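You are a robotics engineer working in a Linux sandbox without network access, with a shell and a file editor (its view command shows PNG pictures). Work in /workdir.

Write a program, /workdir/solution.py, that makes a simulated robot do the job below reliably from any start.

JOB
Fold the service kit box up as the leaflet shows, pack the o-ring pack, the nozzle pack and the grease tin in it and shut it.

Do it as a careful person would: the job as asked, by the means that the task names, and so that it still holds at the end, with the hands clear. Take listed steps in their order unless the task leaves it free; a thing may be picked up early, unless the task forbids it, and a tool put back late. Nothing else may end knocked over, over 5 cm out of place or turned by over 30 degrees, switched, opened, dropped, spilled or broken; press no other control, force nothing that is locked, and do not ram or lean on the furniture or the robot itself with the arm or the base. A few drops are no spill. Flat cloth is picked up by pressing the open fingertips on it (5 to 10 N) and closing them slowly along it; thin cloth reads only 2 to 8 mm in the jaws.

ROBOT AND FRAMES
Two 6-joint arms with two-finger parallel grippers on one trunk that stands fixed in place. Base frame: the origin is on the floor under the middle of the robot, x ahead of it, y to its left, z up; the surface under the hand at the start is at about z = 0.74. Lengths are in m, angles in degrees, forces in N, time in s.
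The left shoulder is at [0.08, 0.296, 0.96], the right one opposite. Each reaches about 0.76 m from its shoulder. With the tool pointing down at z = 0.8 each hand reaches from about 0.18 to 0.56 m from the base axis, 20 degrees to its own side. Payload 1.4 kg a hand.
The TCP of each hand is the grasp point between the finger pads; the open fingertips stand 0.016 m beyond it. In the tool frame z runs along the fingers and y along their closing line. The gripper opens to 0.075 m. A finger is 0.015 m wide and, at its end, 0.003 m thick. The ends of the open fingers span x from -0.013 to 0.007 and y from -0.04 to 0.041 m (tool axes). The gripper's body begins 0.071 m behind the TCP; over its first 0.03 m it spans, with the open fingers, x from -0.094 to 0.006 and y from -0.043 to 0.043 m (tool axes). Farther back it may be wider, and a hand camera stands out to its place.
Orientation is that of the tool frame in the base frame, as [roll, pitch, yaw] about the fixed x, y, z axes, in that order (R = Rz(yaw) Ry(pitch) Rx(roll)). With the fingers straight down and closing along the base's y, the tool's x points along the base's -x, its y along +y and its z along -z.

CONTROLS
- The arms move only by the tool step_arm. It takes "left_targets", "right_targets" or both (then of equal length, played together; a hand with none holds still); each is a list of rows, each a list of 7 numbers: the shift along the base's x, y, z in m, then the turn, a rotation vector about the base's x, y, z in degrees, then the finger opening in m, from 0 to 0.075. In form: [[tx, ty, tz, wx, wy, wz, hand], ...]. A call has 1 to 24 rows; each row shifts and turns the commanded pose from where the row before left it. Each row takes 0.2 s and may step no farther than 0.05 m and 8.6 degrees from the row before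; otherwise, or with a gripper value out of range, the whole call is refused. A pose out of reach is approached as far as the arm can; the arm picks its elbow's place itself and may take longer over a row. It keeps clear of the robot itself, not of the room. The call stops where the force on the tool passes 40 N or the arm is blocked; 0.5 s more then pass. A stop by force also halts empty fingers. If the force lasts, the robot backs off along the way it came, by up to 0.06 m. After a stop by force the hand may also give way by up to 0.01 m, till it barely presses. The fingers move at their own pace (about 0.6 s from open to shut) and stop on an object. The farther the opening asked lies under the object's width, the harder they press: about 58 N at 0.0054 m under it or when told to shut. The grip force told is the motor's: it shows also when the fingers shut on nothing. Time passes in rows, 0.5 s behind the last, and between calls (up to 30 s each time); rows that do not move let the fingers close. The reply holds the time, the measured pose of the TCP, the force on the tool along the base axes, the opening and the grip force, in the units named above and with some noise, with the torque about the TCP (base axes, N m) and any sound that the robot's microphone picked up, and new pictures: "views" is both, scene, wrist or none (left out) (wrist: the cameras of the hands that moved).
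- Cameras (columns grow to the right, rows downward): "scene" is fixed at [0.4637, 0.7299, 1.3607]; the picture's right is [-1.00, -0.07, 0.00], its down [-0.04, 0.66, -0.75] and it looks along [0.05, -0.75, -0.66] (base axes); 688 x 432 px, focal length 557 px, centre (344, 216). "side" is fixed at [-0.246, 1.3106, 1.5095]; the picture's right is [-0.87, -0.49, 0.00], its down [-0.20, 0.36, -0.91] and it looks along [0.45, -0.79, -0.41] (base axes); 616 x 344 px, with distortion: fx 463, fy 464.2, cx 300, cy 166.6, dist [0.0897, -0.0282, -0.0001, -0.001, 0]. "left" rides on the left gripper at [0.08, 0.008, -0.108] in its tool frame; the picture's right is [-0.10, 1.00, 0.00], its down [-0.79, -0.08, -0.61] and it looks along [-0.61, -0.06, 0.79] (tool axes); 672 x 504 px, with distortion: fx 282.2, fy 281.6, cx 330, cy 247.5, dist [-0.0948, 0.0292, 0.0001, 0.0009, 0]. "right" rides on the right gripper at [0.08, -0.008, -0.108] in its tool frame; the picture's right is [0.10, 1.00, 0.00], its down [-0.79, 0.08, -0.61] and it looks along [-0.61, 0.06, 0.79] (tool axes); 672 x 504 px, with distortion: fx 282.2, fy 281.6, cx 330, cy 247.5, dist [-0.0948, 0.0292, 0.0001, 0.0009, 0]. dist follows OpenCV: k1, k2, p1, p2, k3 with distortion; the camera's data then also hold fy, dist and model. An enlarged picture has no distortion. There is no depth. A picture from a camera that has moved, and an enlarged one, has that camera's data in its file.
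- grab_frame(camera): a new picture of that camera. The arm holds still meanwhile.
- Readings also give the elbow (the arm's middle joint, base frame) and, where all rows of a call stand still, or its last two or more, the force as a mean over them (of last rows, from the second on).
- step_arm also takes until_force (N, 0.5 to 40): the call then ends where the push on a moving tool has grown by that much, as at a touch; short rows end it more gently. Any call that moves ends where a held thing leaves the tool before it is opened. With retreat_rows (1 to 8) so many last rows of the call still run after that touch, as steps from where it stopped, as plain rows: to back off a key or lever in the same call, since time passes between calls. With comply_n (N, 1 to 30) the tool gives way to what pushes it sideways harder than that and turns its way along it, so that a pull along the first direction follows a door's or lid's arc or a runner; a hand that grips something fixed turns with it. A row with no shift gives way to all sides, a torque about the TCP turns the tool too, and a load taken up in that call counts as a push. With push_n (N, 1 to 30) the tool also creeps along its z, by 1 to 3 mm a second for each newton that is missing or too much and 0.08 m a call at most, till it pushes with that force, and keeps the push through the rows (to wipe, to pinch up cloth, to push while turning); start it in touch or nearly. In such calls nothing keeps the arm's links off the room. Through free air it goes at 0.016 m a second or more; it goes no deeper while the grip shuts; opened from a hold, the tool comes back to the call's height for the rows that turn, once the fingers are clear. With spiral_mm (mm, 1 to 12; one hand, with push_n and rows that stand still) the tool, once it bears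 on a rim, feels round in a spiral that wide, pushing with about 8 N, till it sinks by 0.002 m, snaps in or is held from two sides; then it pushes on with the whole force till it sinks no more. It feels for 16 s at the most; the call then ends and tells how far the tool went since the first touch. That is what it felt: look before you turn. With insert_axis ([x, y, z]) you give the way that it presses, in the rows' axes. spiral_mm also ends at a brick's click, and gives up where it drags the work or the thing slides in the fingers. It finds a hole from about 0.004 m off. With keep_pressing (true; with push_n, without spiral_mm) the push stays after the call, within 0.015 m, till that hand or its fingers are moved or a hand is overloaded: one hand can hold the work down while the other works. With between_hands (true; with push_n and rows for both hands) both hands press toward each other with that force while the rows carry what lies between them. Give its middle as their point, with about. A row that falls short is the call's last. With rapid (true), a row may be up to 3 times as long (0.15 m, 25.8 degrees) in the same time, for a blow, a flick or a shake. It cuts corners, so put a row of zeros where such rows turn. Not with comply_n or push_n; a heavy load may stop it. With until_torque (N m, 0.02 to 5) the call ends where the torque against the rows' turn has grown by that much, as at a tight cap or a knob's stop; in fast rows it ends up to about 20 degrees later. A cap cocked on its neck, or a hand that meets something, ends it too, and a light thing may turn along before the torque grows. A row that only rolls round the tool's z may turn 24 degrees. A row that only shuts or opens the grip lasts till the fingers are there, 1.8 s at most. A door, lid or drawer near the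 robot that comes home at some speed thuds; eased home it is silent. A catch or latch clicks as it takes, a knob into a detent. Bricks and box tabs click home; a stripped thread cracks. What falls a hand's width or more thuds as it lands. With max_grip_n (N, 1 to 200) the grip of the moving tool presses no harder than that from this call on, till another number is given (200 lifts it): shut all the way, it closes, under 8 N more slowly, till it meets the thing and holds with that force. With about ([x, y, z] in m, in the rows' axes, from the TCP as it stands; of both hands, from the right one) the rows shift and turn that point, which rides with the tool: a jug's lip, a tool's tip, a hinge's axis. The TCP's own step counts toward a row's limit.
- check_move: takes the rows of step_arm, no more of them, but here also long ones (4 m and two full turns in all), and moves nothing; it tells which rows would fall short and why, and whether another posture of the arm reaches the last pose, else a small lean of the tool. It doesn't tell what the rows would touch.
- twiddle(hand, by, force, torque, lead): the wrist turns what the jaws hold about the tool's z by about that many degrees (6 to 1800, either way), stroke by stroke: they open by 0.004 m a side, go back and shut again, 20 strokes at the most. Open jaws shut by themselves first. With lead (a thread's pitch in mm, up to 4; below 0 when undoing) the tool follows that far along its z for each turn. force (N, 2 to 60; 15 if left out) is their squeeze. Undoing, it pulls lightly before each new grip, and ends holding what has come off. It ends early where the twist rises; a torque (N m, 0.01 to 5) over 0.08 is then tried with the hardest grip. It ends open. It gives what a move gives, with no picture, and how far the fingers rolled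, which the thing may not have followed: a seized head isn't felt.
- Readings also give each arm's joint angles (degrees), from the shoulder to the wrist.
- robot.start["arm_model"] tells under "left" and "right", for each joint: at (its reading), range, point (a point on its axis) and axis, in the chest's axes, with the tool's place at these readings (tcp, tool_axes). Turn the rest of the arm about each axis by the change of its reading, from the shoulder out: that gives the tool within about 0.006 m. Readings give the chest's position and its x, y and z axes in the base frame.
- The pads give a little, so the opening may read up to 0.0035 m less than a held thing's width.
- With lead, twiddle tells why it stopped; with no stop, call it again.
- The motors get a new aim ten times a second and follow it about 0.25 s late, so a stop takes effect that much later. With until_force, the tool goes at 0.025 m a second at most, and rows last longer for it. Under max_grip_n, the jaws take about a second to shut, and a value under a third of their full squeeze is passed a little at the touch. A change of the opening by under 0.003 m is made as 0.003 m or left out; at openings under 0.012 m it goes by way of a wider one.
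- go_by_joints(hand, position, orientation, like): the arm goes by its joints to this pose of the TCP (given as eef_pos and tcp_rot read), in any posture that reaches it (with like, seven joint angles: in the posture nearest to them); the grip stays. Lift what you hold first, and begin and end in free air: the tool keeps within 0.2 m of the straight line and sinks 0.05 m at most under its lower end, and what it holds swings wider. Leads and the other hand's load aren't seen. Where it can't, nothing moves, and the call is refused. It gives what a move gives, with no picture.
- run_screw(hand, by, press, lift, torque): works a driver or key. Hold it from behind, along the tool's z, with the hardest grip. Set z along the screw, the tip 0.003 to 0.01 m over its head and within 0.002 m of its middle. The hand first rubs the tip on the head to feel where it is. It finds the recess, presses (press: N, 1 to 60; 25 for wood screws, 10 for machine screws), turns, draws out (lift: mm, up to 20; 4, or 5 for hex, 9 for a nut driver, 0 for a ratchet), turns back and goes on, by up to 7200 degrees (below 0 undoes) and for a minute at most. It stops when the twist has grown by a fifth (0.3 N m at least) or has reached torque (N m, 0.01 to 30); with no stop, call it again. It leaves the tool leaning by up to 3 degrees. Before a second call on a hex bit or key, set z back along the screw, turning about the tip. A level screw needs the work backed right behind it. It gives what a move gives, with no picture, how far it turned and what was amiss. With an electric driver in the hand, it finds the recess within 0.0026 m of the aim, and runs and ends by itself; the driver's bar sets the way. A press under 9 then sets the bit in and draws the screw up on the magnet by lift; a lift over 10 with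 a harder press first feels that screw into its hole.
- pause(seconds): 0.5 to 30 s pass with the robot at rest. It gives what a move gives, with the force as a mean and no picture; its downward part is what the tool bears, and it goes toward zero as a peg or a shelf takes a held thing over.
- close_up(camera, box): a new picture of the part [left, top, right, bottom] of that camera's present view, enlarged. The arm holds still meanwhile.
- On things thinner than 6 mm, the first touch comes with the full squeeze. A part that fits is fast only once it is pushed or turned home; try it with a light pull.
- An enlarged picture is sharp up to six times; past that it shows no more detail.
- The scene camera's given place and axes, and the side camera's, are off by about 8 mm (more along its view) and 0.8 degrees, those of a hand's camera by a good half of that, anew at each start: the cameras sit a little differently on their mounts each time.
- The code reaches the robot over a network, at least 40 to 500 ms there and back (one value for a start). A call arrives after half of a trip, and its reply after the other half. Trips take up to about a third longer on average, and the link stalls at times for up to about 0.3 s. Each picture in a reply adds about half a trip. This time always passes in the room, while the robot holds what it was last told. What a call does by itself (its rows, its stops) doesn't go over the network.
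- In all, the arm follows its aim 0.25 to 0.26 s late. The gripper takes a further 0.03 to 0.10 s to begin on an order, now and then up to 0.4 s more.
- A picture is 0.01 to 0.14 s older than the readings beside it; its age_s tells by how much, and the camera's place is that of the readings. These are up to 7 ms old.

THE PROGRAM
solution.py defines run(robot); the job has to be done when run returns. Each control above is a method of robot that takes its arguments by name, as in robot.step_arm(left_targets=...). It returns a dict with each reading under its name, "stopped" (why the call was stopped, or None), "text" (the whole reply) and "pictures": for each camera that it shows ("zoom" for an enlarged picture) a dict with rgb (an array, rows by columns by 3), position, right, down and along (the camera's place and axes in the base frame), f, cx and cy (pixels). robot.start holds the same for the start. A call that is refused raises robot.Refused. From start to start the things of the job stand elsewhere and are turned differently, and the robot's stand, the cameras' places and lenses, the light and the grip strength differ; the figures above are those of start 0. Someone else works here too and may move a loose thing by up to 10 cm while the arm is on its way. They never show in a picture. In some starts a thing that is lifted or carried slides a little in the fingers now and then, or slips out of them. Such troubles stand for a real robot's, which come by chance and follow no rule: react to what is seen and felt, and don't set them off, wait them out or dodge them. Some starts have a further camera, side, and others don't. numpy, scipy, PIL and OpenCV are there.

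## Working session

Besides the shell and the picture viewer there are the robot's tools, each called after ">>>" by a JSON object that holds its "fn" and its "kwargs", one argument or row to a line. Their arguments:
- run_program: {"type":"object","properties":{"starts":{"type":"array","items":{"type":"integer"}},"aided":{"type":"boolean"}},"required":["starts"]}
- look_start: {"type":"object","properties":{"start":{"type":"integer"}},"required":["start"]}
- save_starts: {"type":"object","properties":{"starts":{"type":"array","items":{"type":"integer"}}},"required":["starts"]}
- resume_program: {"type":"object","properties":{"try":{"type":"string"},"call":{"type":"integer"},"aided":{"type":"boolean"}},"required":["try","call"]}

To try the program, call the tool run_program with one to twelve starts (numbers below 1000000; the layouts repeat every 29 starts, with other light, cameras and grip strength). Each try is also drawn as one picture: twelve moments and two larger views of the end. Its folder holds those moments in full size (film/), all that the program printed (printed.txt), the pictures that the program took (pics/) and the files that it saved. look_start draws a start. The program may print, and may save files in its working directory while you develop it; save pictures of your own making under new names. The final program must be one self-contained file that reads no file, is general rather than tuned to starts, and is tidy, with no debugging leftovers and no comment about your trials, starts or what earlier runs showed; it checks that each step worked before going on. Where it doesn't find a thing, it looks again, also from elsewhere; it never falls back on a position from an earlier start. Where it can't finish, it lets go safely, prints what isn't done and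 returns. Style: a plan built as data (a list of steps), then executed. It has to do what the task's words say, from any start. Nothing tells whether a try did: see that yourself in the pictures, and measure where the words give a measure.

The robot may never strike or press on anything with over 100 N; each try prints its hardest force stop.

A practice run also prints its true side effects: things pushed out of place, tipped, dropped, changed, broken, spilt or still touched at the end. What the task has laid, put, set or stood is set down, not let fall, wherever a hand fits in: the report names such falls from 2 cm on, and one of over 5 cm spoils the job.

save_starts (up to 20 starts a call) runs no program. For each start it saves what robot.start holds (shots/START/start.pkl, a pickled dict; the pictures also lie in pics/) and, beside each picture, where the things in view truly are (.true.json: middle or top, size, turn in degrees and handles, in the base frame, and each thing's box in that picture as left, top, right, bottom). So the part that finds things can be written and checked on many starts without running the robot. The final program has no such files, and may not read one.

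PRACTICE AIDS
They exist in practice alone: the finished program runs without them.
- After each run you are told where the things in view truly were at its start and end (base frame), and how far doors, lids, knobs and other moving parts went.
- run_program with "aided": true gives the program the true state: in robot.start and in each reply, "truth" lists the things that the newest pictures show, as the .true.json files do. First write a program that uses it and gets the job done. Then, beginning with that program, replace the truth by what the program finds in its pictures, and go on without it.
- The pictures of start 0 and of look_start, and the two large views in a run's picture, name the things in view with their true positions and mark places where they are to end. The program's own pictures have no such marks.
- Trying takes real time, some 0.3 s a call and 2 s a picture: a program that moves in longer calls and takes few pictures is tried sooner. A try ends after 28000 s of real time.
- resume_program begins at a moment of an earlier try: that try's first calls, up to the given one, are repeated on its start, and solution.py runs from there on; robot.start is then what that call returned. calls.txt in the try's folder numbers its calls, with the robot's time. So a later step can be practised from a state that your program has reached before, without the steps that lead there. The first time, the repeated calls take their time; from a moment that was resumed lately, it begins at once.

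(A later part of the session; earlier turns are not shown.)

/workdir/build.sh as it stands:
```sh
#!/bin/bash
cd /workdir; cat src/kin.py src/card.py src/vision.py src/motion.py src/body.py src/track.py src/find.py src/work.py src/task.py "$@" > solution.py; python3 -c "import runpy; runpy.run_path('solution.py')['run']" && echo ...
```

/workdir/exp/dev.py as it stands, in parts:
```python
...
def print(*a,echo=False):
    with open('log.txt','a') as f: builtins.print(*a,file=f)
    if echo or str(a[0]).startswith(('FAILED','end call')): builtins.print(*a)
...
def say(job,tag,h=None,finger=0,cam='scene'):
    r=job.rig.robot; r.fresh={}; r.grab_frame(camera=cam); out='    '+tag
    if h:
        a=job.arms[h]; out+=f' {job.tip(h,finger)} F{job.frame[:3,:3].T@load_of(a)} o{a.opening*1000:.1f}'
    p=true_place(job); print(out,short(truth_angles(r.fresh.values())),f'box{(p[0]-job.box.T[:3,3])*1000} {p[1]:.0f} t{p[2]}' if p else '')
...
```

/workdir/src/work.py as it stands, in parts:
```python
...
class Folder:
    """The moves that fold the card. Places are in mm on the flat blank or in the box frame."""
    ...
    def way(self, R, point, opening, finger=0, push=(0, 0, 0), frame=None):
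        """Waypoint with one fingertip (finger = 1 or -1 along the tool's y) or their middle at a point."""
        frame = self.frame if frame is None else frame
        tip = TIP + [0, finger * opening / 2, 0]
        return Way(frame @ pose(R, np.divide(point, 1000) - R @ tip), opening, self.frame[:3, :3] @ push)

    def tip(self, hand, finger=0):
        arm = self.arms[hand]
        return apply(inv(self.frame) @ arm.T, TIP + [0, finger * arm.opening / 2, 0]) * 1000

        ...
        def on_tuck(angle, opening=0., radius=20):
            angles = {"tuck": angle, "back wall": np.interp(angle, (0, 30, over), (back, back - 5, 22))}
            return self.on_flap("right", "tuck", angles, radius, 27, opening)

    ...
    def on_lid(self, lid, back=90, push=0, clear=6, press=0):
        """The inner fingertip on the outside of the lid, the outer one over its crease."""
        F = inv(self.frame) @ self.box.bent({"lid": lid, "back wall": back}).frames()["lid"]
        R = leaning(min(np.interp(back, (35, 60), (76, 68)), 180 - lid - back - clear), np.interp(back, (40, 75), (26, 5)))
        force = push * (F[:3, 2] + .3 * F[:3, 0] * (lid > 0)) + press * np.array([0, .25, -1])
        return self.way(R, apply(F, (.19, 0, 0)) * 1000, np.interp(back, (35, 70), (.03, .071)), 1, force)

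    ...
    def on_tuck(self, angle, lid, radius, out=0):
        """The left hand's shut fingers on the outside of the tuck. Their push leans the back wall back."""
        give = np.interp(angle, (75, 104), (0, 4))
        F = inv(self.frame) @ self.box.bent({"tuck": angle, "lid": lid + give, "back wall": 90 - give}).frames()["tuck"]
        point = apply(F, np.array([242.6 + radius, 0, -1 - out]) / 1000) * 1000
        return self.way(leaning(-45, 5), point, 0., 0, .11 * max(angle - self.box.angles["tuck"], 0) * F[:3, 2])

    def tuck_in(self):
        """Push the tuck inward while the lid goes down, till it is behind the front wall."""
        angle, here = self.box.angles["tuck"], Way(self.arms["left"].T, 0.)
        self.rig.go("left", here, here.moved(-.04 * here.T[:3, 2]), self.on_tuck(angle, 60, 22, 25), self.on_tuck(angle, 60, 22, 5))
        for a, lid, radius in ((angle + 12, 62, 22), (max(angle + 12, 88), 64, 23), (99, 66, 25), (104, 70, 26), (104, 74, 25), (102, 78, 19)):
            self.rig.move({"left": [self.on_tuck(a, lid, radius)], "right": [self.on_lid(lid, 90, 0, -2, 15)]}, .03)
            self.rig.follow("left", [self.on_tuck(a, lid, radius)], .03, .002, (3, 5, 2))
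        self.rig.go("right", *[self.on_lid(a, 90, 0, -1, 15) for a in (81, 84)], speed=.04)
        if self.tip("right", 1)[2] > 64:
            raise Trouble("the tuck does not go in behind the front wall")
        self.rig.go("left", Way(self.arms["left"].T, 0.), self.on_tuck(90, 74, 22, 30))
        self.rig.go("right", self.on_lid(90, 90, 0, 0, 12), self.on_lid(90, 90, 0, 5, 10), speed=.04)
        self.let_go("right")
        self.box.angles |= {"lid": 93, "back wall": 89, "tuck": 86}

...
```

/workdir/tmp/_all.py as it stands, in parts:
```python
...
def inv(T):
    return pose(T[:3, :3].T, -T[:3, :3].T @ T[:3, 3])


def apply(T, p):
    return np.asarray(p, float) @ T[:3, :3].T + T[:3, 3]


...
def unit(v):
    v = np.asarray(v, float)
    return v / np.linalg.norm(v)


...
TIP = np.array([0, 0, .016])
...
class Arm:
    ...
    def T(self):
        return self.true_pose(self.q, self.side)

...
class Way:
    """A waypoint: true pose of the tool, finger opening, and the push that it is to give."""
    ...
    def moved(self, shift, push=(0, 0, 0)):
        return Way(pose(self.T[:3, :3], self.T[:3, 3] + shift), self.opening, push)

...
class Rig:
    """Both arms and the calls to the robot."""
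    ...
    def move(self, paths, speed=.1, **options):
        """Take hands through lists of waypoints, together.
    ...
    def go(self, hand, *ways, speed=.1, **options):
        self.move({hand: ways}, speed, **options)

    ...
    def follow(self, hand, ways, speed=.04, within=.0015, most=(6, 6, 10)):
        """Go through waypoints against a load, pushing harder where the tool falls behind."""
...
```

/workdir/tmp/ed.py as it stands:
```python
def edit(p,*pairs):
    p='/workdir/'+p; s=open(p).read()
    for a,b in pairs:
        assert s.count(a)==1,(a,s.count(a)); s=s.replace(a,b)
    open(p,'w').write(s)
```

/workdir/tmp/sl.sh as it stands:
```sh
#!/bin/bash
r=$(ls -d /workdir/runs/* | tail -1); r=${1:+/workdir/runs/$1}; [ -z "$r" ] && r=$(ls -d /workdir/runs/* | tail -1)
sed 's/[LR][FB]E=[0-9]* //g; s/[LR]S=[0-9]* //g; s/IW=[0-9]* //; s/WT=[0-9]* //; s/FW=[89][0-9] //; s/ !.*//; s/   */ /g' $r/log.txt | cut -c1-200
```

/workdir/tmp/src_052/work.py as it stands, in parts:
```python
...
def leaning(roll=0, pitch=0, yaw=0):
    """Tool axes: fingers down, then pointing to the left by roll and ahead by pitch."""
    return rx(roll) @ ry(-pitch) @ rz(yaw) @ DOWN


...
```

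```bash
cd /workdir/tmp; python3 - <<'EOF'
from ed import edit
edit('src/work.py',
('''        return self.way(leaning(-45, 5), point, 0., 0, .11 * max(angle - self.box.angles["tuck"], 0) * F[:3, 2])
''','''        push = .12 * max(angle - self.box.angles["tuck"], 0) * unit((0, -69.1, 30) - point)
        return self.way(leaning(-45, 5), point, 0., 0, push)
'''),
('''        angle, here = self.box.angles["tuck"], Way(self.arms["left"].T, 0.)
        self.rig.go("left", here, here.moved(-.04 * here.T[:3, 2]), self.on_tuck(angle, 60, 22, 25), self.on_tuck(angle, 60, 22, 5))
        for a, lid, radius in ((angle + 12, 62, 22), (max(angle + 12, 88), 64, 23), (99, 66, 25), (104, 70, 26), (104, 74, 25), (102, 78, 19)):
            self.rig.move({"left": [self.on_tuck(a, lid, radius)], "right": [self.on_lid(lid, 90, 0, -2, 15)]}, .03)
            self.rig.follow("left", [self.on_tuck(a, lid, radius)], .03, .002, (3, 5, 2))
''','''        angle, lid, here = self.box.angles["tuck"], self.lid_angle(), Way(self.arms["left"].T, 0.)
        self.rig.go("left", here, here.moved(-.04 * here.T[:3, 2]), self.on_tuck(angle, lid, 24, 25), self.on_tuck(angle, lid, 24, 5))
        self.rig.follow("left", [self.on_tuck(a, lid + 1, 24) for a in np.linspace(angle, 103, 4)[1:]], .03, .002, (3, 5, 2))
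        for lid, radius in ((66, 25), (70, 26), (74, 25), (78, 19)):
            self.rig.move({"left": [self.on_tuck(103, lid, radius)], "right": [self.on_lid(lid, 90, 0, -2, 15)]}, .03)
            self.rig.follow("left", [self.on_tuck(103, lid, radius)], .03, .002, (3, 5, 2))
'''),
('''    def tuck_in(self):''','''    def lid_angle(self):
        """How far the lid is down from upright, by the right hand's inner finger on it."""
        _, y, z = self.tip("right", 1)
        return np.degrees(np.arctan2(y + 69.1, z - 46.4)) + 1.5

    def tuck_in(self):'''),
('''        if self.tip("right", 1)[2] > 64:''','''        if self.lid_angle() < 79:'''))
EOF
cat > ../exp/x5.py <<'EOF'
_fol=Rig.follow
def fol(rig,hand,ways,*a,**k):
  for w in ways:
    _fol(rig,hand,[w],*a,**k); say(JOB,f'lid{JOB.lid_angle():.0f} want{apply(inv(JOB.frame)@w.T,TIP)*1000}',hand,hand=='right')
Rig.follow=fol
_load=load
def load(*a):
    global JOB
    JOB=_load(*a); return JOB
_la=Folder.lid_angle
def la(s):
    v=_la(s); print('     lid_angle',round(v,1)); return v
Folder.lid_angle=la
EOF
cd ..; ./build.sh exp/dev.py exp/x5.py
```

```text
built
```

>>> {"fn": "resume_program", "kwargs": {
  "try": "061_start3",
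  "call": 721,
  "aided": true
}}

```text
start 3: the program ran to its end; ended at 1560 s after 77 calls; force stops 0; side effects: none; picture: runs/067_start3/film.png
truly, at the start (base frame, m): service kit box middle [0.327, -0.046, 0.741], turned -109.0 degrees; o-ring pack middle [0.439, 0.233, 0.749], turned -180.0 degrees; service kit box inside top [0.329, -0.047, 0.743], turned -109.0 degrees; nozzle pack middle [0.336, -0.227, 0.749], turned -179.0 degrees; grease tin middle [0.62, -0.26, 0.749], turned -155.0 degrees; service kit box right back ear middle [0.378, -0.179, 0.741], turned to 0.0 degrees (shut 90.0, open 0.0); service kit box right side middle [0.292, -0.149, 0.741], turned to 0.0 degrees (shut 90.0, open 0.0); service kit box left front ear middle [0.274, 0.088, 0.741], turned to -0.0 degrees (shut 90.0, open 0.0); service kit box front wall middle [0.241, -0.016, 0.741], turned to -0.0 degrees (shut 90.0, open 0.0); service kit box wall top middle [0.216, -0.008, 0.741], turned to -0.0 degrees (shut 90.0, open 0.0); service kit box inner wall middle [0.192, 0.001, 0.741], turned to -0.0 degrees (shut 90.0, open 0.0); service kit box left side middle [0.363, 0.057, 0.741], turned to 0.0 degrees (shut 90.0, open 0.0); service kit box right lid wing middle [0.466, -0.199, 0.741], turned to 0.0 degrees (shut 90.0, open 0.0); service kit box right front ear middle [0.203, -0.118, 0.741], turned to -0.0 degrees (shut 90.0, open 0.0); service kit box back wall middle [0.414, -0.076, 0.741], turned to -0.0 degrees (shut 90.0, open 0.0); service kit box lid middle [0.496, -0.105, 0.741], turned to -0.0 degrees (shut 90.0, open 0.0)
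truly, at the end (base frame, m): service kit box middle [0.354, 0.037, 0.741], turned -179.0 degrees; o-ring pack middle [0.382, 0.062, 0.752], turned -179.0 degrees; service kit box inside top [0.354, 0.035, 0.743], turned -179.0 degrees; nozzle pack middle [0.375, 0.007, 0.752], turned 180.0 degrees; grease tin middle [0.306, 0.035, 0.752], turned -154.0 degrees; service kit box wall top middle [0.353, 0.103, 0.787], turned to 85.7 degrees (shut 90.0, open 0.0); service kit box right front ear middle [0.295, 0.102, 0.764], turned to 89.6 degrees (shut 90.0, open 0.0); service kit box front wall middle [0.353, 0.106, 0.764], turned to 89.4 degrees (shut 90.0, open 0.0); service kit box inner wall middle [0.353, 0.099, 0.765], turned to 93.4 degrees (shut 90.0, open 0.0); service kit box lid flap middle [0.353, 0.095, 0.765], turned to 85.5 degrees (shut 90.0, open 0.0); service kit box left front ear middle [0.411, 0.104, 0.764], turned to 89.6 degrees (shut 90.0, open 0.0); service kit box right side middle [0.267, 0.036, 0.764], turned to 89.5 degrees (shut 90.0, open 0.0); service kit box right lid wing middle [0.271, 0.031, 0.768], turned to 87.6 degrees (shut 90.0, open 0.0); service kit box lid middle [0.354, 0.03, 0.785], turned to 94.1 degrees (shut 90.0, open 0.0); service kit box right back ear middle [0.293, -0.03, 0.764], turned to 89.4 degrees (shut 90.0, open 0.0); service kit box back wall middle [0.355, -0.033, 0.764], turned to 87.3 degrees (shut 90.0, open 0.0)
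truly, parts that move: service kit box right back ear turns from 90 (shut) to 0 (open) degrees: 0 at the start, 0 to 91.6 on the way, 89.4 at the end; service kit box right side turns from 90 (shut) to 0 (open) degrees: 0 at the start, 0 to 89.5 on the way, 89.5 at the end; service kit box left front ear turns from 90 (shut) to 0 (open) degrees: -0 at the start, -0 to 90 on the way, 89.6 at the end; service kit box front wall turns from 90 (shut) to 0 (open) degrees: -0 at the start, -0 to 89.7 on the way, 89.4 at the end; service kit box wall top turns from 90 (shut) to 0 (open) degrees: -0 at the start, -0 to 85.7 on the way, 85.7 at the end; service kit box inner wall turns from 90 (shut) to 0 (open) degrees: -0 at the start, -0 to 93.6 on the way, 93.4 at the end; service kit box left side turns from 90 (shut) to 0 (open) degrees: 0 at the start, 0 to 89.5 on the way, 89.5 at the end; service kit box right lid wing turns from 90 (shut) to 0 (open) degrees: 0 at the start, 0 to 87.7 on the way, 87.6 at the end
resumed 066_start3/ck_22.pkl
end call 795 real119
```

```bash
cd /workdir; tmp/sl.sh
```

```text
resumed 066_start3/ck_22.pkl
[22] shut the box call 721 real0
 lid_angle 19.9
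 lid20 want[ 0. -60.1 86.4] [ -2.7 -45.2 118.3] F[ 0.2 3.4 -2.1] o71.3 L=20 BW=91 RW=88 LW=88 box[-6.3 0.1 1. ] 0 t0
 lid_angle 37.5
 lid38 want[ 0. -48.2 81.7] [ -1.8 -22.8 110. ] F[ 0.2 3.1 -2. ] o71.3 L=37 BW=91 RW=88 LW=88 box[-6.3 0.1 2. ] 0 t0
 lid_angle 48.4
 lid48 want[ -0. -42.3 77.5] [ 0.8 -11.7 100. ] F[-0.1 -0.3 -1.2] o71.5 L=49 BW=90 T=59 RW=88 box[-6.3 0.1 1. ] 0 t0
 lid_angle 58.3
 lid58 want[ 0. -37.4 72.4] [ 0.6 -2.3 90.2] F[-0.2 0.4 -1.8] o71.5 L=58 T=59 BW=90 RW=88 box[-6.3 0.1 1. ] 0 t0
 lid_angle 59.3
 lid_angle 59.3
 lid59 want[-0. 61.6 95.3] [-0.9 61.6 96. ] F[ 1.2 -3.5 -2.9] o0.0 T=69 L=61 BW=91 RW=88 LW=88 box[-6.3 0.1 1. ] 0 t0
 lid_angle 59.2
 lid59 want[-0. 55.8 90.9] [-0.4 55.5 91.3] F[ 0.3 -3.8 -2.9] o0.0 T=86 L=62 BW=90 RW=88 LW=88 box[-6.3 0.1 1. ] 0 t0
 lid_angle 58.9
 lid59 want[ 0. 48.9 87.8] [-6.8 49.3 84.1] F[ 0.1 -2.9 -2.3] o0.0 T=108 L=57 BW=91 RW=88 LW=88 box[-6.3 0.1 1. ] 0 t0
 lid_angle 65.3
 lid65 want[ 0. 52.6 74.5] [-1.1 51.5 74.5] F[ 0.8 -2.9 -1.1] o0.0 T=110 L=64 BW=90 RW=88 box[-6.3 0.1 1. ] 0 t0
 lid_angle 69.5
 lid70 want[ 0. 54.4 64.8] [-1.2 53.4 65.3] F[ 0.3 -3.6 -2.2] o0.0 T=108 L=69 BW=90 RW=88 box[-5.3 0.1 1. ] 0 t0
 lid_angle 73.2
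 lid73 want[-0. 55.3 56.9] [-0.7 53.1 58.5] F[ 0.2 -3.3 -1.7] o0.0 T=109 L=74 BW=89 RW=88 box[-5.3 0.1 1. ] 0 t0
 lid_angle 77.3
 lid77 want[-0. 55.8 54. ] [-0.9 54.4 55.9] F[ 0.6 -4.4 -2.1] o0.0 T=101 L=81 BW=86 RW=88 box[-5.3 0.1 1. ] 0 t0
 lid_angle 84.0
 look795x3 cpu16.6 t1547 trust0.77 box[360.3 36.5] -89.4 BW=88 L=94 T=86 LW=87 RW=88 || off[-6.3 0.5] -0.0 true: 
end call 795 real119
cost {'step_arm': (57, 95), 'grab_frame': (11, 8), 'close_up': (9, 7)}
```

```bash
cd /workdir/tmp; python3 - <<'EOF'
from ed import edit
edit('src/work.py',
("push = .12 * max(angle","push = .11 * max(angle"),
("self.on_tuck(angle, lid, 24, 25), self.on_tuck(angle, lid, 24, 5))","self.on_tuck(angle, lid, 22, 25), self.on_tuck(angle, lid, 22, 5))"),
("[self.on_tuck(a, lid + 1, 24) for a in np.linspace(angle, 103, 4)[1:]]","[self.on_tuck(a, lid + 1, 22) for a in np.linspace(angle, 98, 4)[1:]]"),
("((66, 25), (70, 26), (74, 25), (78, 19))","((66, 23), (70, 24), (74, 24), (78, 19))"),
("self.on_tuck(103, lid, radius)], \"right\"","self.on_tuck(102, lid, radius)], \"right\""),
("[self.on_tuck(103, lid, radius)], .03","[self.on_tuck(102, lid, radius)], .03"),
("give = np.interp(angle, (75, 104), (0, 4))","give = np.interp(angle, (75, 104), (0, 3))"))
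EOF
cd ..; ./build.sh exp/dev.py
```

```text
built
```

>>> {"fn": "run_program", "kwargs": {
  "starts": [1,2,5,7,8,10,11,12,13,14,17,19],
  "aided": true
}}

```text
start 1: the program ran to its end; ended at 1756 s after 861 calls; force stops 2, the hardest at 40 N; side effects: none; picture: runs/068_start1/film.png
truly, at the start (base frame, m): service kit box middle [0.411, -0.067, 0.741], turned -83.0 degrees; o-ring pack middle [0.479, 0.162, 0.749], turned -33.0 degrees; service kit box inside top [0.413, -0.067, 0.743], turned -83.0 degrees; nozzle pack middle [0.646, -0.277, 0.749], turned -135.0 degrees; grease tin middle [0.345, -0.276, 0.749], turned -153.0 degrees; service kit box right front ear middle [0.331, -0.187, 0.741], turned to -0.0 degrees (shut 90.0, open 0.0); service kit box right side middle [0.425, -0.176, 0.741], turned to 0.0 degrees (shut 90.0, open 0.0); service kit box left front ear middle [0.304, 0.029, 0.741], turned to -0.0 degrees (shut 90.0, open 0.0); service kit box wall top middle [0.294, -0.082, 0.741], turned to -0.0 degrees (shut 90.0, open 0.0); service kit box front wall middle [0.32, -0.079, 0.741], turned to -0.0 degrees (shut 90.0, open 0.0); service kit box inner wall middle [0.269, -0.085, 0.741], turned to 0.0 degrees (shut 90.0, open 0.0); service kit box left side middle [0.397, 0.041, 0.741], turned to 0.0 degrees (shut 90.0, open 0.0); service kit box right back ear middle [0.515, -0.164, 0.741], turned to 0.0 degrees (shut 90.0, open 0.0); service kit box back wall middle [0.502, -0.056, 0.741], turned to -0.0 degrees (shut 90.0, open 0.0); service kit box left back ear middle [0.488, 0.052, 0.741], turned to 0.0 degrees (shut 90.0, open 0.0); service kit box right lid wing middle [0.603, -0.142, 0.741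], turned to 0.0 degrees (shut 90.0, open 0.0)
truly, at the end (base frame, m): service kit box middle [0.356, 0.019, 0.741], turned 179.0 degrees; o-ring pack middle [0.39, 0.047, 0.752], turned 5.0 degrees; service kit box inside top [0.356, 0.017, 0.743], turned 179.0 degrees; nozzle pack middle [0.393, -0.024, 0.752], turned -177.0 degrees; grease tin middle [0.31, 0.018, 0.752], turned -137.0 degrees; service kit box lid flap middle [0.354, -0.222, 0.774], turned to 88.8 degrees (shut 90.0, open 0.0); service kit box right lid wing middle [0.272, -0.16, 0.768], turned to 88.2 degrees (shut 90.0, open 0.0); service kit box wall top middle [0.357, 0.085, 0.787], turned to 84.5 degrees (shut 90.0, open 0.0); service kit box right front ear middle [0.299, 0.085, 0.764], turned to 89.6 degrees (shut 90.0, open 0.0); service kit box lid middle [0.355, -0.159, 0.751], turned to -2.5 degrees (shut 90.0, open 0.0); service kit box front wall middle [0.357, 0.088, 0.764], turned to 89.4 degrees (shut 90.0, open 0.0); service kit box inner wall middle [0.357, 0.081, 0.765], turned to 94.5 degrees (shut 90.0, open 0.0); service kit box left lid wing middle [0.437, -0.162, 0.768], turned to 87.5 degrees (shut 90.0, open 0.0); service kit box left front ear middle [0.415, 0.084, 0.763], turned to 89.6 degrees (shut 90.0, open 0.0); service kit box right back ear middle [0.294, -0.047, 0.764], turned to 89.8 degrees (shut 90.0, open 0.0); service kit box right side middle [0.27, 0.019, 0.764], turned to 89.2 degrees (shut 90.0, open 0.0)
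truly, parts that move: service kit box right front ear turns from 90 (shut) to 0 (open) degrees: -0 at the start, -6.7 to 159.9 on the way, 89.6 at the end; service kit box right side turns from 90 (shut) to 0 (open) degrees: 0 at the start, -0.1 to 139.3 on the way, 89.2 at the end; service kit box left front ear turns from 90 (shut) to 0 (open) degrees: -0 at the start, -6.9 to 157 on the way, 89.6 at the end; service kit box wall top turns from 90 (shut) to 0 (open) degrees: -0 at the start, -1.2 to 107.4 on the way, 84.5 at the end; service kit box front wall turns from 90 (shut) to 0 (open) degrees: -0 at the start, -0.2 to 90.6 on the way, 89.4 at the end; service kit box inner wall turns from 90 (shut) to 0 (open) degrees: 0 at the start, -0.8 to 110.7 on the way, 94.5 at the end; service kit box left side turns from 90 (shut) to 0 (open) degrees: 0 at the start, -0.1 to 139.5 on the way, 91.2 at the end; service kit box right back ear turns from 90 (shut) to 0 (open) degrees: 0 at the start, -6.8 to 150.6 on the way, 89.8 at the end
FAILED shut the box cannot shut the box

start 2: the program ran to its end; ended at 1420 s after 747 calls; force stops 0; side effects: none; picture: runs/068_start2/film.png
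truly, at the start (base frame, m): service kit box middle [0.372, -0.001, 0.741], turned -94.0 degrees; o-ring pack middle [0.488, 0.232, 0.749], turned -163.0 degrees; service kit box inside top [0.374, -0.001, 0.743], turned -94.0 degrees; nozzle pack middle [0.469, -0.18, 0.749], turned 25.0 degrees; grease tin middle [0.334, -0.26, 0.749], turned -130.0 degrees; service kit box right front ear middle [0.27, -0.103, 0.741], turned to -0.0 degrees (shut 90.0, open 0.0); service kit box left front ear middle [0.286, 0.115, 0.741], turned to -0.0 degrees (shut 90.0, open 0.0); service kit box right side middle [0.364, -0.11, 0.741], turned to 0.0 degrees (shut 90.0, open 0.0); service kit box left side middle [0.38, 0.108, 0.741], turned to 0.0 degrees (shut 90.0, open 0.0); service kit box front wall middle [0.281, 0.006, 0.741], turned to -0.0 degrees (shut 90.0, open 0.0); service kit box wall top middle [0.255, 0.008, 0.741], turned to -0.0 degrees (shut 90.0, open 0.0); service kit box inner wall middle [0.23, 0.01, 0.741], turned to 0.0 degrees (shut 90.0, open 0.0); service kit box left back ear middle [0.471, 0.101, 0.741], turned to 0.0 degrees (shut 90.0, open 0.0); service kit box right back ear middle [0.455, -0.116, 0.741], turned to 0.0 degrees (shut 90.0, open 0.0); service kit box back wall middle [0.464, -0.008, 0.741], turned to -0.0 degrees (shut 90.0, open 0.0); service kit box left lid wing middle [0.56, 0.084, 0.741], turned to 0.0 degrees (shut 90.0, open 0.0)
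truly, at the end (base frame, m): service kit box middle [0.366, 0.035, 0.741], turned -179.0 degrees; o-ring pack middle [0.395, 0.06, 0.752], turned -178.0 degrees; service kit box inside top [0.366, 0.033, 0.743], turned -179.0 degrees; nozzle pack middle [0.388, 0.007, 0.752], turned 2.0 degrees; grease tin middle [0.319, 0.031, 0.752], turned -129.0 degrees; service kit box wall top middle [0.365, 0.101, 0.787], turned to 86.9 degrees (shut 90.0, open 0.0); service kit box right front ear middle [0.307, 0.1, 0.764], turned to 89.6 degrees (shut 90.0, open 0.0); service kit box front wall middle [0.365, 0.104, 0.764], turned to 89.4 degrees (shut 90.0, open 0.0); service kit box inner wall middle [0.365, 0.098, 0.765], turned to 93.0 degrees (shut 90.0, open 0.0); service kit box lid flap middle [0.365, 0.093, 0.763], turned to 83.4 degrees (shut 90.0, open 0.0); service kit box left front ear middle [0.423, 0.102, 0.764], turned to 89.6 degrees (shut 90.0, open 0.0); service kit box right back ear middle [0.307, -0.032, 0.764], turned to 89.4 degrees (shut 90.0, open 0.0); service kit box right side middle [0.28, 0.033, 0.764], turned to 89.7 degrees (shut 90.0, open 0.0); service kit box right lid wing middle [0.284, 0.028, 0.767], turned to 88.2 degrees (shut 90.0, open 0.0); service kit box lid middle [0.366, 0.028, 0.784], turned to 95.2 degrees (shut 90.0, open 0.0); service kit box back wall middle [0.368, -0.035, 0.764], turned to 87.3 degrees (shut 90.0, open 0.0)
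truly, parts that move: service kit box right front ear turns from 90 (shut) to 0 (open) degrees: -0 at the start, -6.7 to 155.9 on the way, 89.6 at the end; service kit box left front ear turns from 90 (shut) to 0 (open) degrees: -0 at the start, -6.8 to 152.9 on the way, 89.6 at the end; service kit box right side turns from 90 (shut) to 0 (open) degrees: 0 at the start, -0.1 to 139.2 on the way, 89.7 at the end; service kit box left side turns from 90 (shut) to 0 (open) degrees: 0 at the start, 0 to 139.5 on the way, 89.6 at the end; service kit box front wall turns from 90 (shut) to 0 (open) degrees: -0 at the start, -0 to 90.5 on the way, 89.4 at the end; service kit box wall top turns from 90 (shut) to 0 (open) degrees: -0 at the start, -1.3 to 109.5 on the way, 86.9 at the end; service kit box inner wall turns from 90 (shut) to 0 (open) degrees: 0 at the start, -1 to 109 on the way, 93 at the end; service kit box left back ear turns from 90 (shut) to 0 (open) degrees: 0 at the start, -7.1 to 152.8 on the way, 89.7 at the end
end call 746 real1684

start 5: the program ran to its end; ended at 1446 s after 815 calls; force stops 0; side effects: none; picture: runs/068_start5/film.png
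truly, at the start (base frame, m): service kit box middle [0.376, 0.037, 0.741], turned -87.0 degrees; o-ring pack middle [0.291, 0.257, 0.749], turned -145.0 degrees; service kit box inside top [0.378, 0.037, 0.743], turned -87.0 degrees; nozzle pack middle [0.448, -0.231, 0.749], turned 163.0 degrees; grease tin middle [0.35, -0.176, 0.749], turned 129.0 degrees; service kit box left front ear middle [0.275, 0.14, 0.741], turned to -0.0 degrees (shut 90.0, open 0.0); service kit box left side middle [0.369, 0.146, 0.741], turned to 0.0 degrees (shut 90.0, open 0.0); service kit box front wall middle [0.284, 0.031, 0.741], turned to -0.0 degrees (shut 90.0, open 0.0); service kit box wall top middle [0.259, 0.03, 0.741], turned to -0.0 degrees (shut 90.0, open 0.0); service kit box inner wall middle [0.233, 0.028, 0.741], turned to 0.0 degrees (shut 90.0, open 0.0); service kit box left back ear middle [0.46, 0.151, 0.741], turned to 0.0 degrees (shut 90.0, open 0.0); service kit box right front ear middle [0.289, -0.077, 0.741], turned to -0.0 degrees (shut 90.0, open 0.0); service kit box back wall middle [0.468, 0.043, 0.741], turned to -0.0 degrees (shut 90.0, open 0.0); service kit box right side middle [0.383, -0.072, 0.741], turned to 0.0 degrees (shut 90.0, open 0.0); service kit box left lid wing middle [0.551, 0.147, 0.741], turned to 0.0 degrees (shut 90.0, open 0.0); service kit box right back ear middle [0.474, -0.066, 0.741], turned to 0.0 degrees (shut 90.0, open 0.0)
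truly, at the end (base frame, m): service kit box middle [0.366, 0.037, 0.741], turned -178.0 degrees; o-ring pack middle [0.398, 0.062, 0.752], turned -178.0 degrees; service kit box inside top [0.366, 0.035, 0.743], turned -178.0 degrees; nozzle pack middle [0.392, 0.007, 0.752], turned -178.0 degrees; grease tin middle [0.319, 0.034, 0.752], turned 130.0 degrees; service kit box wall top middle [0.364, 0.103, 0.787], turned to 85.5 degrees (shut 90.0, open 0.0); service kit box right front ear middle [0.306, 0.101, 0.764], turned to 89.6 degrees (shut 90.0, open 0.0); service kit box front wall middle [0.364, 0.106, 0.764], turned to 89.4 degrees (shut 90.0, open 0.0); service kit box inner wall middle [0.364, 0.099, 0.765], turned to 93.6 degrees (shut 90.0, open 0.0); service kit box lid flap middle [0.364, 0.094, 0.763], turned to 84.4 degrees (shut 90.0, open 0.0); service kit box left front ear middle [0.422, 0.104, 0.764], turned to 89.6 degrees (shut 90.0, open 0.0); service kit box right side middle [0.279, 0.034, 0.764], turned to 89.7 degrees (shut 90.0, open 0.0); service kit box right lid wing middle [0.284, 0.029, 0.767], turned to 88.3 degrees (shut 90.0, open 0.0); service kit box right back ear middle [0.307, -0.031, 0.764], turned to 89.4 degrees (shut 90.0, open 0.0); service kit box lid middle [0.366, 0.03, 0.784], turned to 95.2 degrees (shut 90.0, open 0.0); service kit box back wall middle [0.368, -0.033, 0.764], turned to 87.3 degrees (shut 90.0, open 0.0)
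truly, parts that move: service kit box left front ear turns from 90 (shut) to 0 (open) degrees: -0 at the start, -7.5 to 154 on the way, 89.6 at the end; service kit box left side turns from 90 (shut) to 0 (open) degrees: 0 at the start, 0 to 139.8 on the way, 89.6 at the end; service kit box front wall turns from 90 (shut) to 0 (open) degrees: -0 at the start, -0.1 to 90.5 on the way, 89.4 at the end; service kit box wall top turns from 90 (shut) to 0 (open) degrees: -0 at the start, -1.1 to 109.7 on the way, 85.5 at the end; service kit box inner wall turns from 90 (shut) to 0 (open) degrees: 0 at the start, -0.8 to 109.7 on the way, 93.6 at the end; service kit box left back ear turns from 90 (shut) to 0 (open) degrees: 0 at the start, -7.8 to 151.7 on the way, 89.4 at the end; service kit box right front ear turns from 90 (shut) to 0 (open) degrees: -0 at the start, -6.7 to 156.8 on the way, 89.6 at the end; service kit box back wall turns from 90 (shut) to 0 (open) degrees: -0 at the start, -0.7 to 90.6 on the way, 87.3 at the end
end call 813 real1796

start 7: the program ran to its end; ended at 1525 s after 763 calls; force stops 0; side effects: none; picture: runs/068_start7/film.png
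truly, at the start (base frame, m): service kit box middle [0.386, 0.095, 0.741], turned -74.0 degrees; o-ring pack middle [0.287, 0.27, 0.749], turned -124.0 degrees; service kit box inside top [0.388, 0.095, 0.743], turned -74.0 degrees; nozzle pack middle [0.427, -0.148, 0.749], turned -170.0 degrees; grease tin middle [0.398, -0.226, 0.749], turned 71.0 degrees; service kit box left side middle [0.357, 0.2, 0.741], turned to 0.0 degrees (shut 90.0, open 0.0); service kit box right front ear middle [0.325, -0.036, 0.741], turned to -0.0 degrees (shut 90.0, open 0.0); service kit box left front ear middle [0.266, 0.174, 0.741], turned to -0.0 degrees (shut 90.0, open 0.0); service kit box left back ear middle [0.445, 0.224, 0.741], turned to 0.0 degrees (shut 90.0, open 0.0); service kit box right side middle [0.416, -0.01, 0.741], turned to 0.0 degrees (shut 90.0, open 0.0); service kit box wall top middle [0.273, 0.063, 0.741], turned to -0.0 degrees (shut 90.0, open 0.0); service kit box front wall middle [0.298, 0.07, 0.741], turned to -0.0 degrees (shut 90.0, open 0.0); service kit box inner wall middle [0.249, 0.056, 0.741], turned to 0.0 degrees (shut 90.0, open 0.0); service kit box back wall middle [0.475, 0.12, 0.741], turned to -0.0 degrees (shut 90.0, open 0.0); service kit box right back ear middle [0.504, 0.015, 0.741], turned to 0.0 degrees (shut 90.0, open 0.0); service kit box left lid wing middle [0.534, 0.239, 0.741], turned to 0.0 degrees (shut 90.0, open 0.0)
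truly, at the end (base frame, m): service kit box middle [0.357, 0.03, 0.741], turned -179.0 degrees; o-ring pack middle [0.388, 0.058, 0.752], turned -178.0 degrees; service kit box inside top [0.357, 0.028, 0.743], turned -179.0 degrees; nozzle pack middle [0.387, 0.005, 0.752], turned -179.0 degrees; grease tin middle [0.308, 0.026, 0.752], turned 73.0 degrees; service kit box wall top middle [0.356, 0.096, 0.787], turned to 87.2 degrees (shut 90.0, open 0.0); service kit box right front ear middle [0.298, 0.095, 0.764], turned to 89.6 degrees (shut 90.0, open 0.0); service kit box front wall middle [0.356, 0.099, 0.764], turned to 89.3 degrees (shut 90.0, open 0.0); service kit box inner wall middle [0.356, 0.092, 0.765], turned to 91.9 degrees (shut 90.0, open 0.0); service kit box lid flap middle [0.356, 0.088, 0.762], turned to 87.5 degrees (shut 90.0, open 0.0); service kit box left front ear middle [0.415, 0.096, 0.764], turned to 89.6 degrees (shut 90.0, open 0.0); service kit box right back ear middle [0.296, -0.037, 0.764], turned to 89.7 degrees (shut 90.0, open 0.0); service kit box right side middle [0.27, 0.029, 0.764], turned to 89.4 degrees (shut 90.0, open 0.0); service kit box right lid wing middle [0.274, 0.026, 0.766], turned to 87.6 degrees (shut 90.0, open 0.0); service kit box lid middle [0.357, 0.025, 0.783], turned to 92.7 degrees (shut 90.0, open 0.0); service kit box back wall middle [0.358, -0.039, 0.764], turned to 90.2 degrees (shut 90.0, open 0.0)
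truly, parts that move: service kit box left side turns from 90 (shut) to 0 (open) degrees: 0 at the start, 0 to 139.4 on the way, 89 at the end; service kit box right front ear turns from 90 (shut) to 0 (open) degrees: -0 at the start, -7.1 to 162.6 on the way, 89.6 at the end; service kit box left front ear turns from 90 (shut) to 0 (open) degrees: -0 at the start, -6.7 to 152.5 on the way, 89.6 at the end; service kit box left back ear turns from 90 (shut) to 0 (open) degrees: 0 at the start, -6.8 to 150.9 on the way, 89.7 at the end; service kit box right side turns from 90 (shut) to 0 (open) degrees: 0 at the start, -0.1 to 139.7 on the way, 89.4 at the end; service kit box wall top turns from 90 (shut) to 0 (open) degrees: -0 at the start, -1.3 to 110 on the way, 87.2 at the end; service kit box front wall turns from 90 (shut) to 0 (open) degrees: -0 at the start, -0.1 to 90.6 on the way, 89.3 at the end; service kit box inner wall turns from 90 (shut) to 0 (open) degrees: 0 at the start, -0.9 to 103.9 on the way, 91.9 at the end
end call 760 real1768

start 8: the program ran to its end; ended at 1474 s after 708 calls; force stops 0; side effects: none; picture: runs/068_start8/film.png
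truly, at the start (base frame, m): service kit box middle [0.42, -0.095, 0.741], turned -107.0 degrees; o-ring pack middle [0.358, 0.14, 0.749], turned -169.0 degrees; service kit box inside top [0.421, -0.095, 0.743], turned -107.0 degrees; nozzle pack middle [0.446, -0.308, 0.749], turned 27.0 degrees; grease tin middle [0.324, -0.269, 0.749], turned -39.0 degrees; service kit box right front ear middle [0.297, -0.171, 0.741], turned to -0.0 degrees (shut 90.0, open 0.0); service kit box right side middle [0.387, -0.199, 0.741], turned to 0.0 degrees (shut 90.0, open 0.0); service kit box inner wall middle [0.283, -0.052, 0.741], turned to 0.0 degrees (shut 90.0, open 0.0); service kit box left front ear middle [0.363, 0.037, 0.741], turned to -0.0 degrees (shut 90.0, open 0.0); service kit box wall top middle [0.307, -0.06, 0.741], turned to -0.0 degrees (shut 90.0, open 0.0); service kit box front wall middle [0.332, -0.067, 0.741], turned to -0.0 degrees (shut 90.0, open 0.0); service kit box right back ear middle [0.474, -0.226, 0.741], turned to 0.0 degrees (shut 90.0, open 0.0); service kit box left side middle [0.452, 0.009, 0.741], turned to 0.0 degrees (shut 90.0, open 0.0); service kit box back wall middle [0.507, -0.123, 0.741], turned to -0.0 degrees (shut 90.0, open 0.0); service kit box right lid wing middle [0.563, -0.244, 0.741], turned to 0.0 degrees (shut 90.0, open 0.0); service kit box left back ear middle [0.539, -0.018, 0.741], turned to 0.0 degrees (shut 90.0, open 0.0)
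truly, at the end (base frame, m): service kit box middle [0.366, 0.027, 0.741], turned 179.0 degrees; o-ring pack middle [0.397, 0.053, 0.752], turned 179.0 degrees; service kit box inside top [0.366, 0.025, 0.743], turned 179.0 degrees; nozzle pack middle [0.389, -0.001, 0.752], turned 0.0 degrees; grease tin middle [0.313, 0.023, 0.752], turned -38.0 degrees; service kit box wall top middle [0.367, 0.093, 0.787], turned to 87.2 degrees (shut 90.0, open 0.0); service kit box right front ear middle [0.309, 0.094, 0.764], turned to 89.6 degrees (shut 90.0, open 0.0); service kit box front wall middle [0.367, 0.096, 0.764], turned to 89.3 degrees (shut 90.0, open 0.0); service kit box inner wall middle [0.367, 0.089, 0.765], turned to 91.9 degrees (shut 90.0, open 0.0); service kit box lid flap middle [0.367, 0.086, 0.762], turned to 87.8 degrees (shut 90.0, open 0.0); service kit box left front ear middle [0.425, 0.092, 0.764], turned to 89.6 degrees (shut 90.0, open 0.0); service kit box right side middle [0.279, 0.028, 0.764], turned to 89.5 degrees (shut 90.0, open 0.0); service kit box right lid wing middle [0.283, 0.025, 0.766], turned to 87.6 degrees (shut 90.0, open 0.0); service kit box right back ear middle [0.304, -0.038, 0.764], turned to 90.0 degrees (shut 90.0, open 0.0); service kit box lid middle [0.366, 0.022, 0.783], turned to 92.4 degrees (shut 90.0, open 0.0); service kit box back wall middle [0.365, -0.042, 0.764], turned to 90.5 degrees (shut 90.0, open 0.0)
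truly, parts that move: service kit box right front ear turns from 90 (shut) to 0 (open) degrees: -0 at the start, -6.7 to 152.7 on the way, 89.6 at the end; service kit box right side turns from 90 (shut) to 0 (open) degrees: 0 at the start, -0.1 to 139.3 on the way, 89.5 at the end; service kit box inner wall turns from 90 (shut) to 0 (open) degrees: 0 at the start, -0.6 to 109.6 on the way, 91.9 at the end; service kit box left front ear turns from 90 (shut) to 0 (open) degrees: -0 at the start, -7.7 to 155 on the way, 89.6 at the end; service kit box wall top turns from 90 (shut) to 0 (open) degrees: -0 at the start, -0 to 109.5 on the way, 87.2 at the end; service kit box front wall turns from 90 (shut) to 0 (open) degrees: -0 at the start, -0 to 90.5 on the way, 89.3 at the end; service kit box right back ear turns from 90 (shut) to 0 (open) degrees: 0 at the start, -6.8 to 151.4 on the way, 90 at the end; service kit box left side turns from 90 (shut) to 0 (open) degrees: 0 at the start, -0.1 to 139.9 on the way, 89 at the end
end call 706 real1683

start 10: the program ran to its end; ended at 1417 s after 709 calls; force stops 0; side effects: none; picture: runs/068_start10/film.png
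truly, at the start (base frame, m): service kit box middle [0.311, 0.046, 0.741], turned -85.0 degrees; o-ring pack middle [0.32, 0.302, 0.749], turned 101.0 degrees; service kit box inside top [0.313, 0.046, 0.743], turned -85.0 degrees; nozzle pack middle [0.584, -0.092, 0.749], turned -125.0 degrees; grease tin middle [0.448, -0.156, 0.749], turned -160.0 degrees; adjusting knob middle [0.405, -0.47, 0.853], turned -90.0 degrees; service kit box left back ear middle [0.392, 0.163, 0.741], turned to 0.0 degrees (shut 90.0, open 0.0); service kit box left side middle [0.301, 0.155, 0.741], turned to 0.0 degrees (shut 90.0, open 0.0); service kit box left lid wing middle [0.483, 0.161, 0.741], turned to 0.0 degrees (shut 90.0, open 0.0); service kit box left front ear middle [0.207, 0.146, 0.741], turned to -0.0 degrees (shut 90.0, open 0.0); service kit box back wall middle [0.403, 0.054, 0.741], turned to -0.0 degrees (shut 90.0, open 0.0); scrap dish middle [0.285, -0.62, 0.752], turned -90.0 degrees; service kit box lid middle [0.489, 0.062, 0.741], turned to -0.0 degrees (shut 90.0, open 0.0); new piston middle [0.445, -0.605, 0.79], turned -90.0 degrees; service kit box front wall middle [0.22, 0.037, 0.741], turned to -0.0 degrees (shut 90.0, open 0.0); service kit box wall top middle [0.194, 0.035, 0.741], turned to -0.0 degrees (shut 90.0, open 0.0)
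truly, at the end (base frame, m): service kit box middle [0.399, 0.133, 0.741], turned 179.0 degrees; o-ring pack middle [0.52, 0.242, 0.749], turned 174.0 degrees; service kit box inside top [0.399, 0.131, 0.743], turned 179.0 degrees; nozzle pack middle [0.49, -0.297, 0.749], turned 178.0 degrees; grease tin middle [0.396, -0.324, 0.749], turned -161.0 degrees; service kit box right front ear middle [0.343, 0.2, 0.764], turned to 89.6 degrees (shut 90.0, open 0.0); service kit box wall top middle [0.401, 0.199, 0.787], turned to 89.2 degrees (shut 90.0, open 0.0); service kit box right side middle [0.313, 0.135, 0.764], turned to 89.2 degrees (shut 90.0, open 0.0); service kit box lid flap middle [0.395, -0.103, 0.835], turned to -1.4 degrees (shut 90.0, open 0.0); service kit box front wall middle [0.401, 0.202, 0.764], turned to 89.3 degrees (shut 90.0, open 0.0); service kit box inner wall middle [0.401, 0.195, 0.764], turned to 89.9 degrees (shut 90.0, open 0.0); service kit box right back ear middle [0.337, 0.068, 0.764], turned to 89.3 degrees (shut 90.0, open 0.0); service kit box left front ear middle [0.459, 0.198, 0.764], turned to 89.6 degrees (shut 90.0, open 0.0); adjusting knob middle [0.405, -0.47, 0.853], turned -90.0 degrees; service kit box right lid wing middle [0.297, -0.031, 0.797], turned to 0.7 degrees (shut 90.0, open 0.0); service kit box lid middle [0.396, -0.031, 0.795], turned to -0.7 degrees (shut 90.0, open 0.0)
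truly, parts that move: service kit box left back ear turns from 90 (shut) to 0 (open) degrees: 0 at the start, -6.8 to 151.9 on the way, 87.7 at the end; service kit box left side turns from 90 (shut) to 0 (open) degrees: 0 at the start, -0.1 to 139.3 on the way, 89.2 at the end; service kit box left lid wing turns from 90 (shut) to 0 (open) degrees: 0 at the start, 0 to 147.8 on the way, 87.6 at the end; service kit box left front ear turns from 90 (shut) to 0 (open) degrees: -0 at the start, -6.7 to 157 on the way, 89.6 at the end; service kit box back wall turns from 90 (shut) to 0 (open) degrees: -0 at the start, -1.1 to 67 on the way, 29.9 at the end; service kit box lid turns from 90 (shut) to 0 (open) degrees: -0 at the start, -1 to 10.9 on the way, -0.7 at the end; service kit box front wall turns from 90 (shut) to 0 (open) degrees: -0 at the start, -0.2 to 90.7 on the way, 89.3 at the end; service kit box wall top turns from 90 (shut) to 0 (open) degrees: -0 at the start, -0 to 100.6 on the way, 89.2 at the end
FAILED fold the right wing cannot fold the right wing

start 11: the program ran to its end; ended at 1378 s after 768 calls; force stops 0; side effects: none; picture: runs/068_start11/film.png
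truly, at the start (base frame, m): service kit box middle [0.384, 0.015, 0.741], turned -78.0 degrees; o-ring pack middle [0.487, 0.205, 0.749], turned 115.0 degrees; service kit box inside top [0.386, 0.016, 0.743], turned -78.0 degrees; nozzle pack middle [0.46, -0.183, 0.749], turned -159.0 degrees; grease tin middle [0.614, -0.177, 0.749], turned 109.0 degrees; service kit box left side middle [0.362, 0.122, 0.741], turned to 0.0 degrees (shut 90.0, open 0.0); service kit box left front ear middle [0.269, 0.102, 0.741], turned to -0.0 degrees (shut 90.0, open 0.0); service kit box right front ear middle [0.314, -0.111, 0.741], turned to -0.0 degrees (shut 90.0, open 0.0); service kit box right side middle [0.407, -0.092, 0.741], turned to 0.0 degrees (shut 90.0, open 0.0); service kit box front wall middle [0.294, -0.004, 0.741], turned to -0.0 degrees (shut 90.0, open 0.0); service kit box wall top middle [0.269, -0.009, 0.741], turned to -0.0 degrees (shut 90.0, open 0.0); service kit box inner wall middle [0.244, -0.014, 0.741], turned to 0.0 degrees (shut 90.0, open 0.0); service kit box left back ear middle [0.451, 0.141, 0.741], turned to 0.0 degrees (shut 90.0, open 0.0); service kit box right back ear middle [0.496, -0.073, 0.741], turned to 0.0 degrees (shut 90.0, open 0.0); service kit box back wall middle [0.474, 0.034, 0.741], turned to -0.0 degrees (shut 90.0, open 0.0); service kit box left lid wing middle [0.541, 0.149, 0.741], turned to 0.0 degrees (shut 90.0, open 0.0)
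truly, at the end (base frame, m): service kit box middle [0.368, 0.029, 0.741], turned -180.0 degrees; o-ring pack middle [0.399, 0.052, 0.752], turned 180.0 degrees; service kit box inside top [0.368, 0.027, 0.743], turned -180.0 degrees; nozzle pack middle [0.39, 0.001, 0.752], turned -180.0 degrees; grease tin middle [0.317, 0.025, 0.752], turned 110.0 degrees; service kit box wall top middle [0.367, 0.095, 0.787], turned to 83.3 degrees (shut 90.0, open 0.0); service kit box right front ear middle [0.309, 0.095, 0.764], turned to 89.6 degrees (shut 90.0, open 0.0); service kit box front wall middle [0.367, 0.099, 0.764], turned to 89.4 degrees (shut 90.0, open 0.0); service kit box inner wall middle [0.367, 0.091, 0.765], turned to 95.7 degrees (shut 90.0, open 0.0); service kit box lid flap middle [0.367, 0.088, 0.762], turned to 87.9 degrees (shut 90.0, open 0.0); service kit box left front ear middle [0.425, 0.096, 0.764], turned to 89.6 degrees (shut 90.0, open 0.0); service kit box right side middle [0.281, 0.029, 0.764], turned to 89.6 degrees (shut 90.0, open 0.0); service kit box right back ear middle [0.307, -0.036, 0.764], turned to 92.3 degrees (shut 90.0, open 0.0); service kit box right lid wing middle [0.285, 0.026, 0.766], turned to 87.6 degrees (shut 90.0, open 0.0); service kit box lid middle [0.368, 0.025, 0.783], turned to 92.4 degrees (shut 90.0, open 0.0); service kit box back wall middle [0.368, -0.04, 0.764], turned to 90.6 degrees (shut 90.0, open 0.0)
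truly, parts that move: service kit box left side turns from 90 (shut) to 0 (open) degrees: 0 at the start, 0 to 139.2 on the way, 89.6 at the end; service kit box left front ear turns from 90 (shut) to 0 (open) degrees: -0 at the start, -6.7 to 159.5 on the way, 89.6 at the end; service kit box right front ear turns from 90 (shut) to 0 (open) degrees: -0 at the start, -7.8 to 156.2 on the way, 89.6 at the end; service kit box right side turns from 90 (shut) to 0 (open) degrees: 0 at the start, -0.1 to 140 on the way, 89.6 at the end; service kit box front wall turns from 90 (shut) to 0 (open) degrees: -0 at the start, -0.1 to 90.5 on the way, 89.4 at the end; service kit box wall top turns from 90 (shut) to 0 (open) degrees: -0 at the start, -0 to 104.5 on the way, 83.3 at the end; service kit box inner wall turns from 90 (shut) to 0 (open) degrees: 0 at the start, -1.7 to 111.2 on the way, 95.7 at the end; service kit box left back ear turns from 90 (shut) to 0 (open) degrees: 0 at the start, -6.8 to 151.8 on the way, 92.4 at the end
end call 765 real1619

start 12: the program ran to its end; ended at 1463 s after 732 calls; force stops 0; side effects: none; picture: runs/068_start12/film.png
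truly, at the start (base frame, m): service kit box middle [0.439, -0.152, 0.741], turned -105.0 degrees; o-ring pack middle [0.258, 0.051, 0.749], turned -33.0 degrees; service kit box inside top [0.44, -0.152, 0.743], turned -105.0 degrees; nozzle pack middle [0.326, -0.313, 0.749], turned -179.0 degrees; grease tin middle [0.54, -0.359, 0.749], turned -15.0 degrees; service kit box left front ear middle [0.376, -0.022, 0.741], turned to -0.0 degrees (shut 90.0, open 0.0); service kit box inner wall middle [0.3, -0.115, 0.741], turned to 0.0 degrees (shut 90.0, open 0.0); service kit box wall top middle [0.325, -0.122, 0.741], turned to -0.0 degrees (shut 90.0, open 0.0); service kit box front wall middle [0.35, -0.128, 0.741], turned to -0.0 degrees (shut 90.0, open 0.0); service kit box right front ear middle [0.319, -0.233, 0.741], turned to -0.0 degrees (shut 90.0, open 0.0); service kit box left side middle [0.467, -0.047, 0.741], turned to 0.0 degrees (shut 90.0, open 0.0); service kit box right side middle [0.41, -0.257, 0.741], turned to 0.0 degrees (shut 90.0, open 0.0); service kit box right back ear middle [0.498, -0.281, 0.741], turned to 0.0 degrees (shut 90.0, open 0.0); service kit box left back ear middle [0.555, -0.07, 0.741], turned to 0.0 degrees (shut 90.0, open 0.0); adjusting knob middle [0.455, -0.62, 0.853], turned -90.0 degrees; service kit box back wall middle [0.527, -0.176, 0.741], turned to -0.0 degrees (shut 90.0, open 0.0)
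truly, at the end (base frame, m): service kit box middle [0.358, 0.032, 0.741], turned -179.0 degrees; o-ring pack middle [0.379, 0.058, 0.752], turned 0.0 degrees; service kit box inside top [0.358, 0.031, 0.743], turned -179.0 degrees; nozzle pack middle [0.383, 0.004, 0.752], turned -179.0 degrees; grease tin middle [0.304, 0.027, 0.752], turned 32.0 degrees; service kit box wall top middle [0.356, 0.098, 0.787], turned to 88.5 degrees (shut 90.0, open 0.0); service kit box right front ear middle [0.298, 0.097, 0.764], turned to 89.6 degrees (shut 90.0, open 0.0); service kit box front wall middle [0.356, 0.102, 0.764], turned to 89.3 degrees (shut 90.0, open 0.0); service kit box inner wall middle [0.356, 0.094, 0.765], turned to 90.5 degrees (shut 90.0, open 0.0); service kit box lid flap middle [0.356, 0.091, 0.762], turned to 87.4 degrees (shut 90.0, open 0.0); service kit box left front ear middle [0.414, 0.1, 0.764], turned to 89.6 degrees (shut 90.0, open 0.0); service kit box right back ear middle [0.298, -0.035, 0.764], turned to 89.6 degrees (shut 90.0, open 0.0); service kit box right side middle [0.271, 0.03, 0.764], turned to 89.5 degrees (shut 90.0, open 0.0); service kit box right lid wing middle [0.275, 0.027, 0.766], turned to 87.8 degrees (shut 90.0, open 0.0); service kit box lid middle [0.358, 0.027, 0.783], turned to 92.8 degrees (shut 90.0, open 0.0); service kit box back wall middle [0.359, -0.037, 0.764], turned to 90.0 degrees (shut 90.0, open 0.0)
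truly, parts that move: service kit box left front ear turns from 90 (shut) to 0 (open) degrees: -0 at the start, -7.1 to 155.4 on the way, 89.6 at the end; service kit box inner wall turns from 90 (shut) to 0 (open) degrees: 0 at the start, -0.4 to 108.5 on the way, 90.5 at the end; service kit box wall top turns from 90 (shut) to 0 (open) degrees: -0 at the start, -0 to 108.9 on the way, 88.5 at the end; service kit box front wall turns from 90 (shut) to 0 (open) degrees: -0 at the start, -0.1 to 90.6 on the way, 89.3 at the end; service kit box right front ear turns from 90 (shut) to 0 (open) degrees: -0 at the start, -6.7 to 157.9 on the way, 89.6 at the end; service kit box left side turns from 90 (shut) to 0 (open) degrees: 0 at the start, -0.1 to 139.6 on the way, 89.5 at the end; service kit box right side turns from 90 (shut) to 0 (open) degrees: 0 at the start, -0.1 to 139.4 on the way, 89.5 at the end; service kit box right back ear turns from 90 (shut) to 0 (open) degrees: 0 at the start, -7 to 153.8 on the way, 89.6 at the end
end call 729 real1677

start 13: the program ran to its end; ended at 1085 s after 512 calls; force stops 0; side effects: kit mailer is still touched; kit mailer front is still touched; kit mailer roll is still touched; kit mailer inner is still touched; picture: runs/068_start13/film.png
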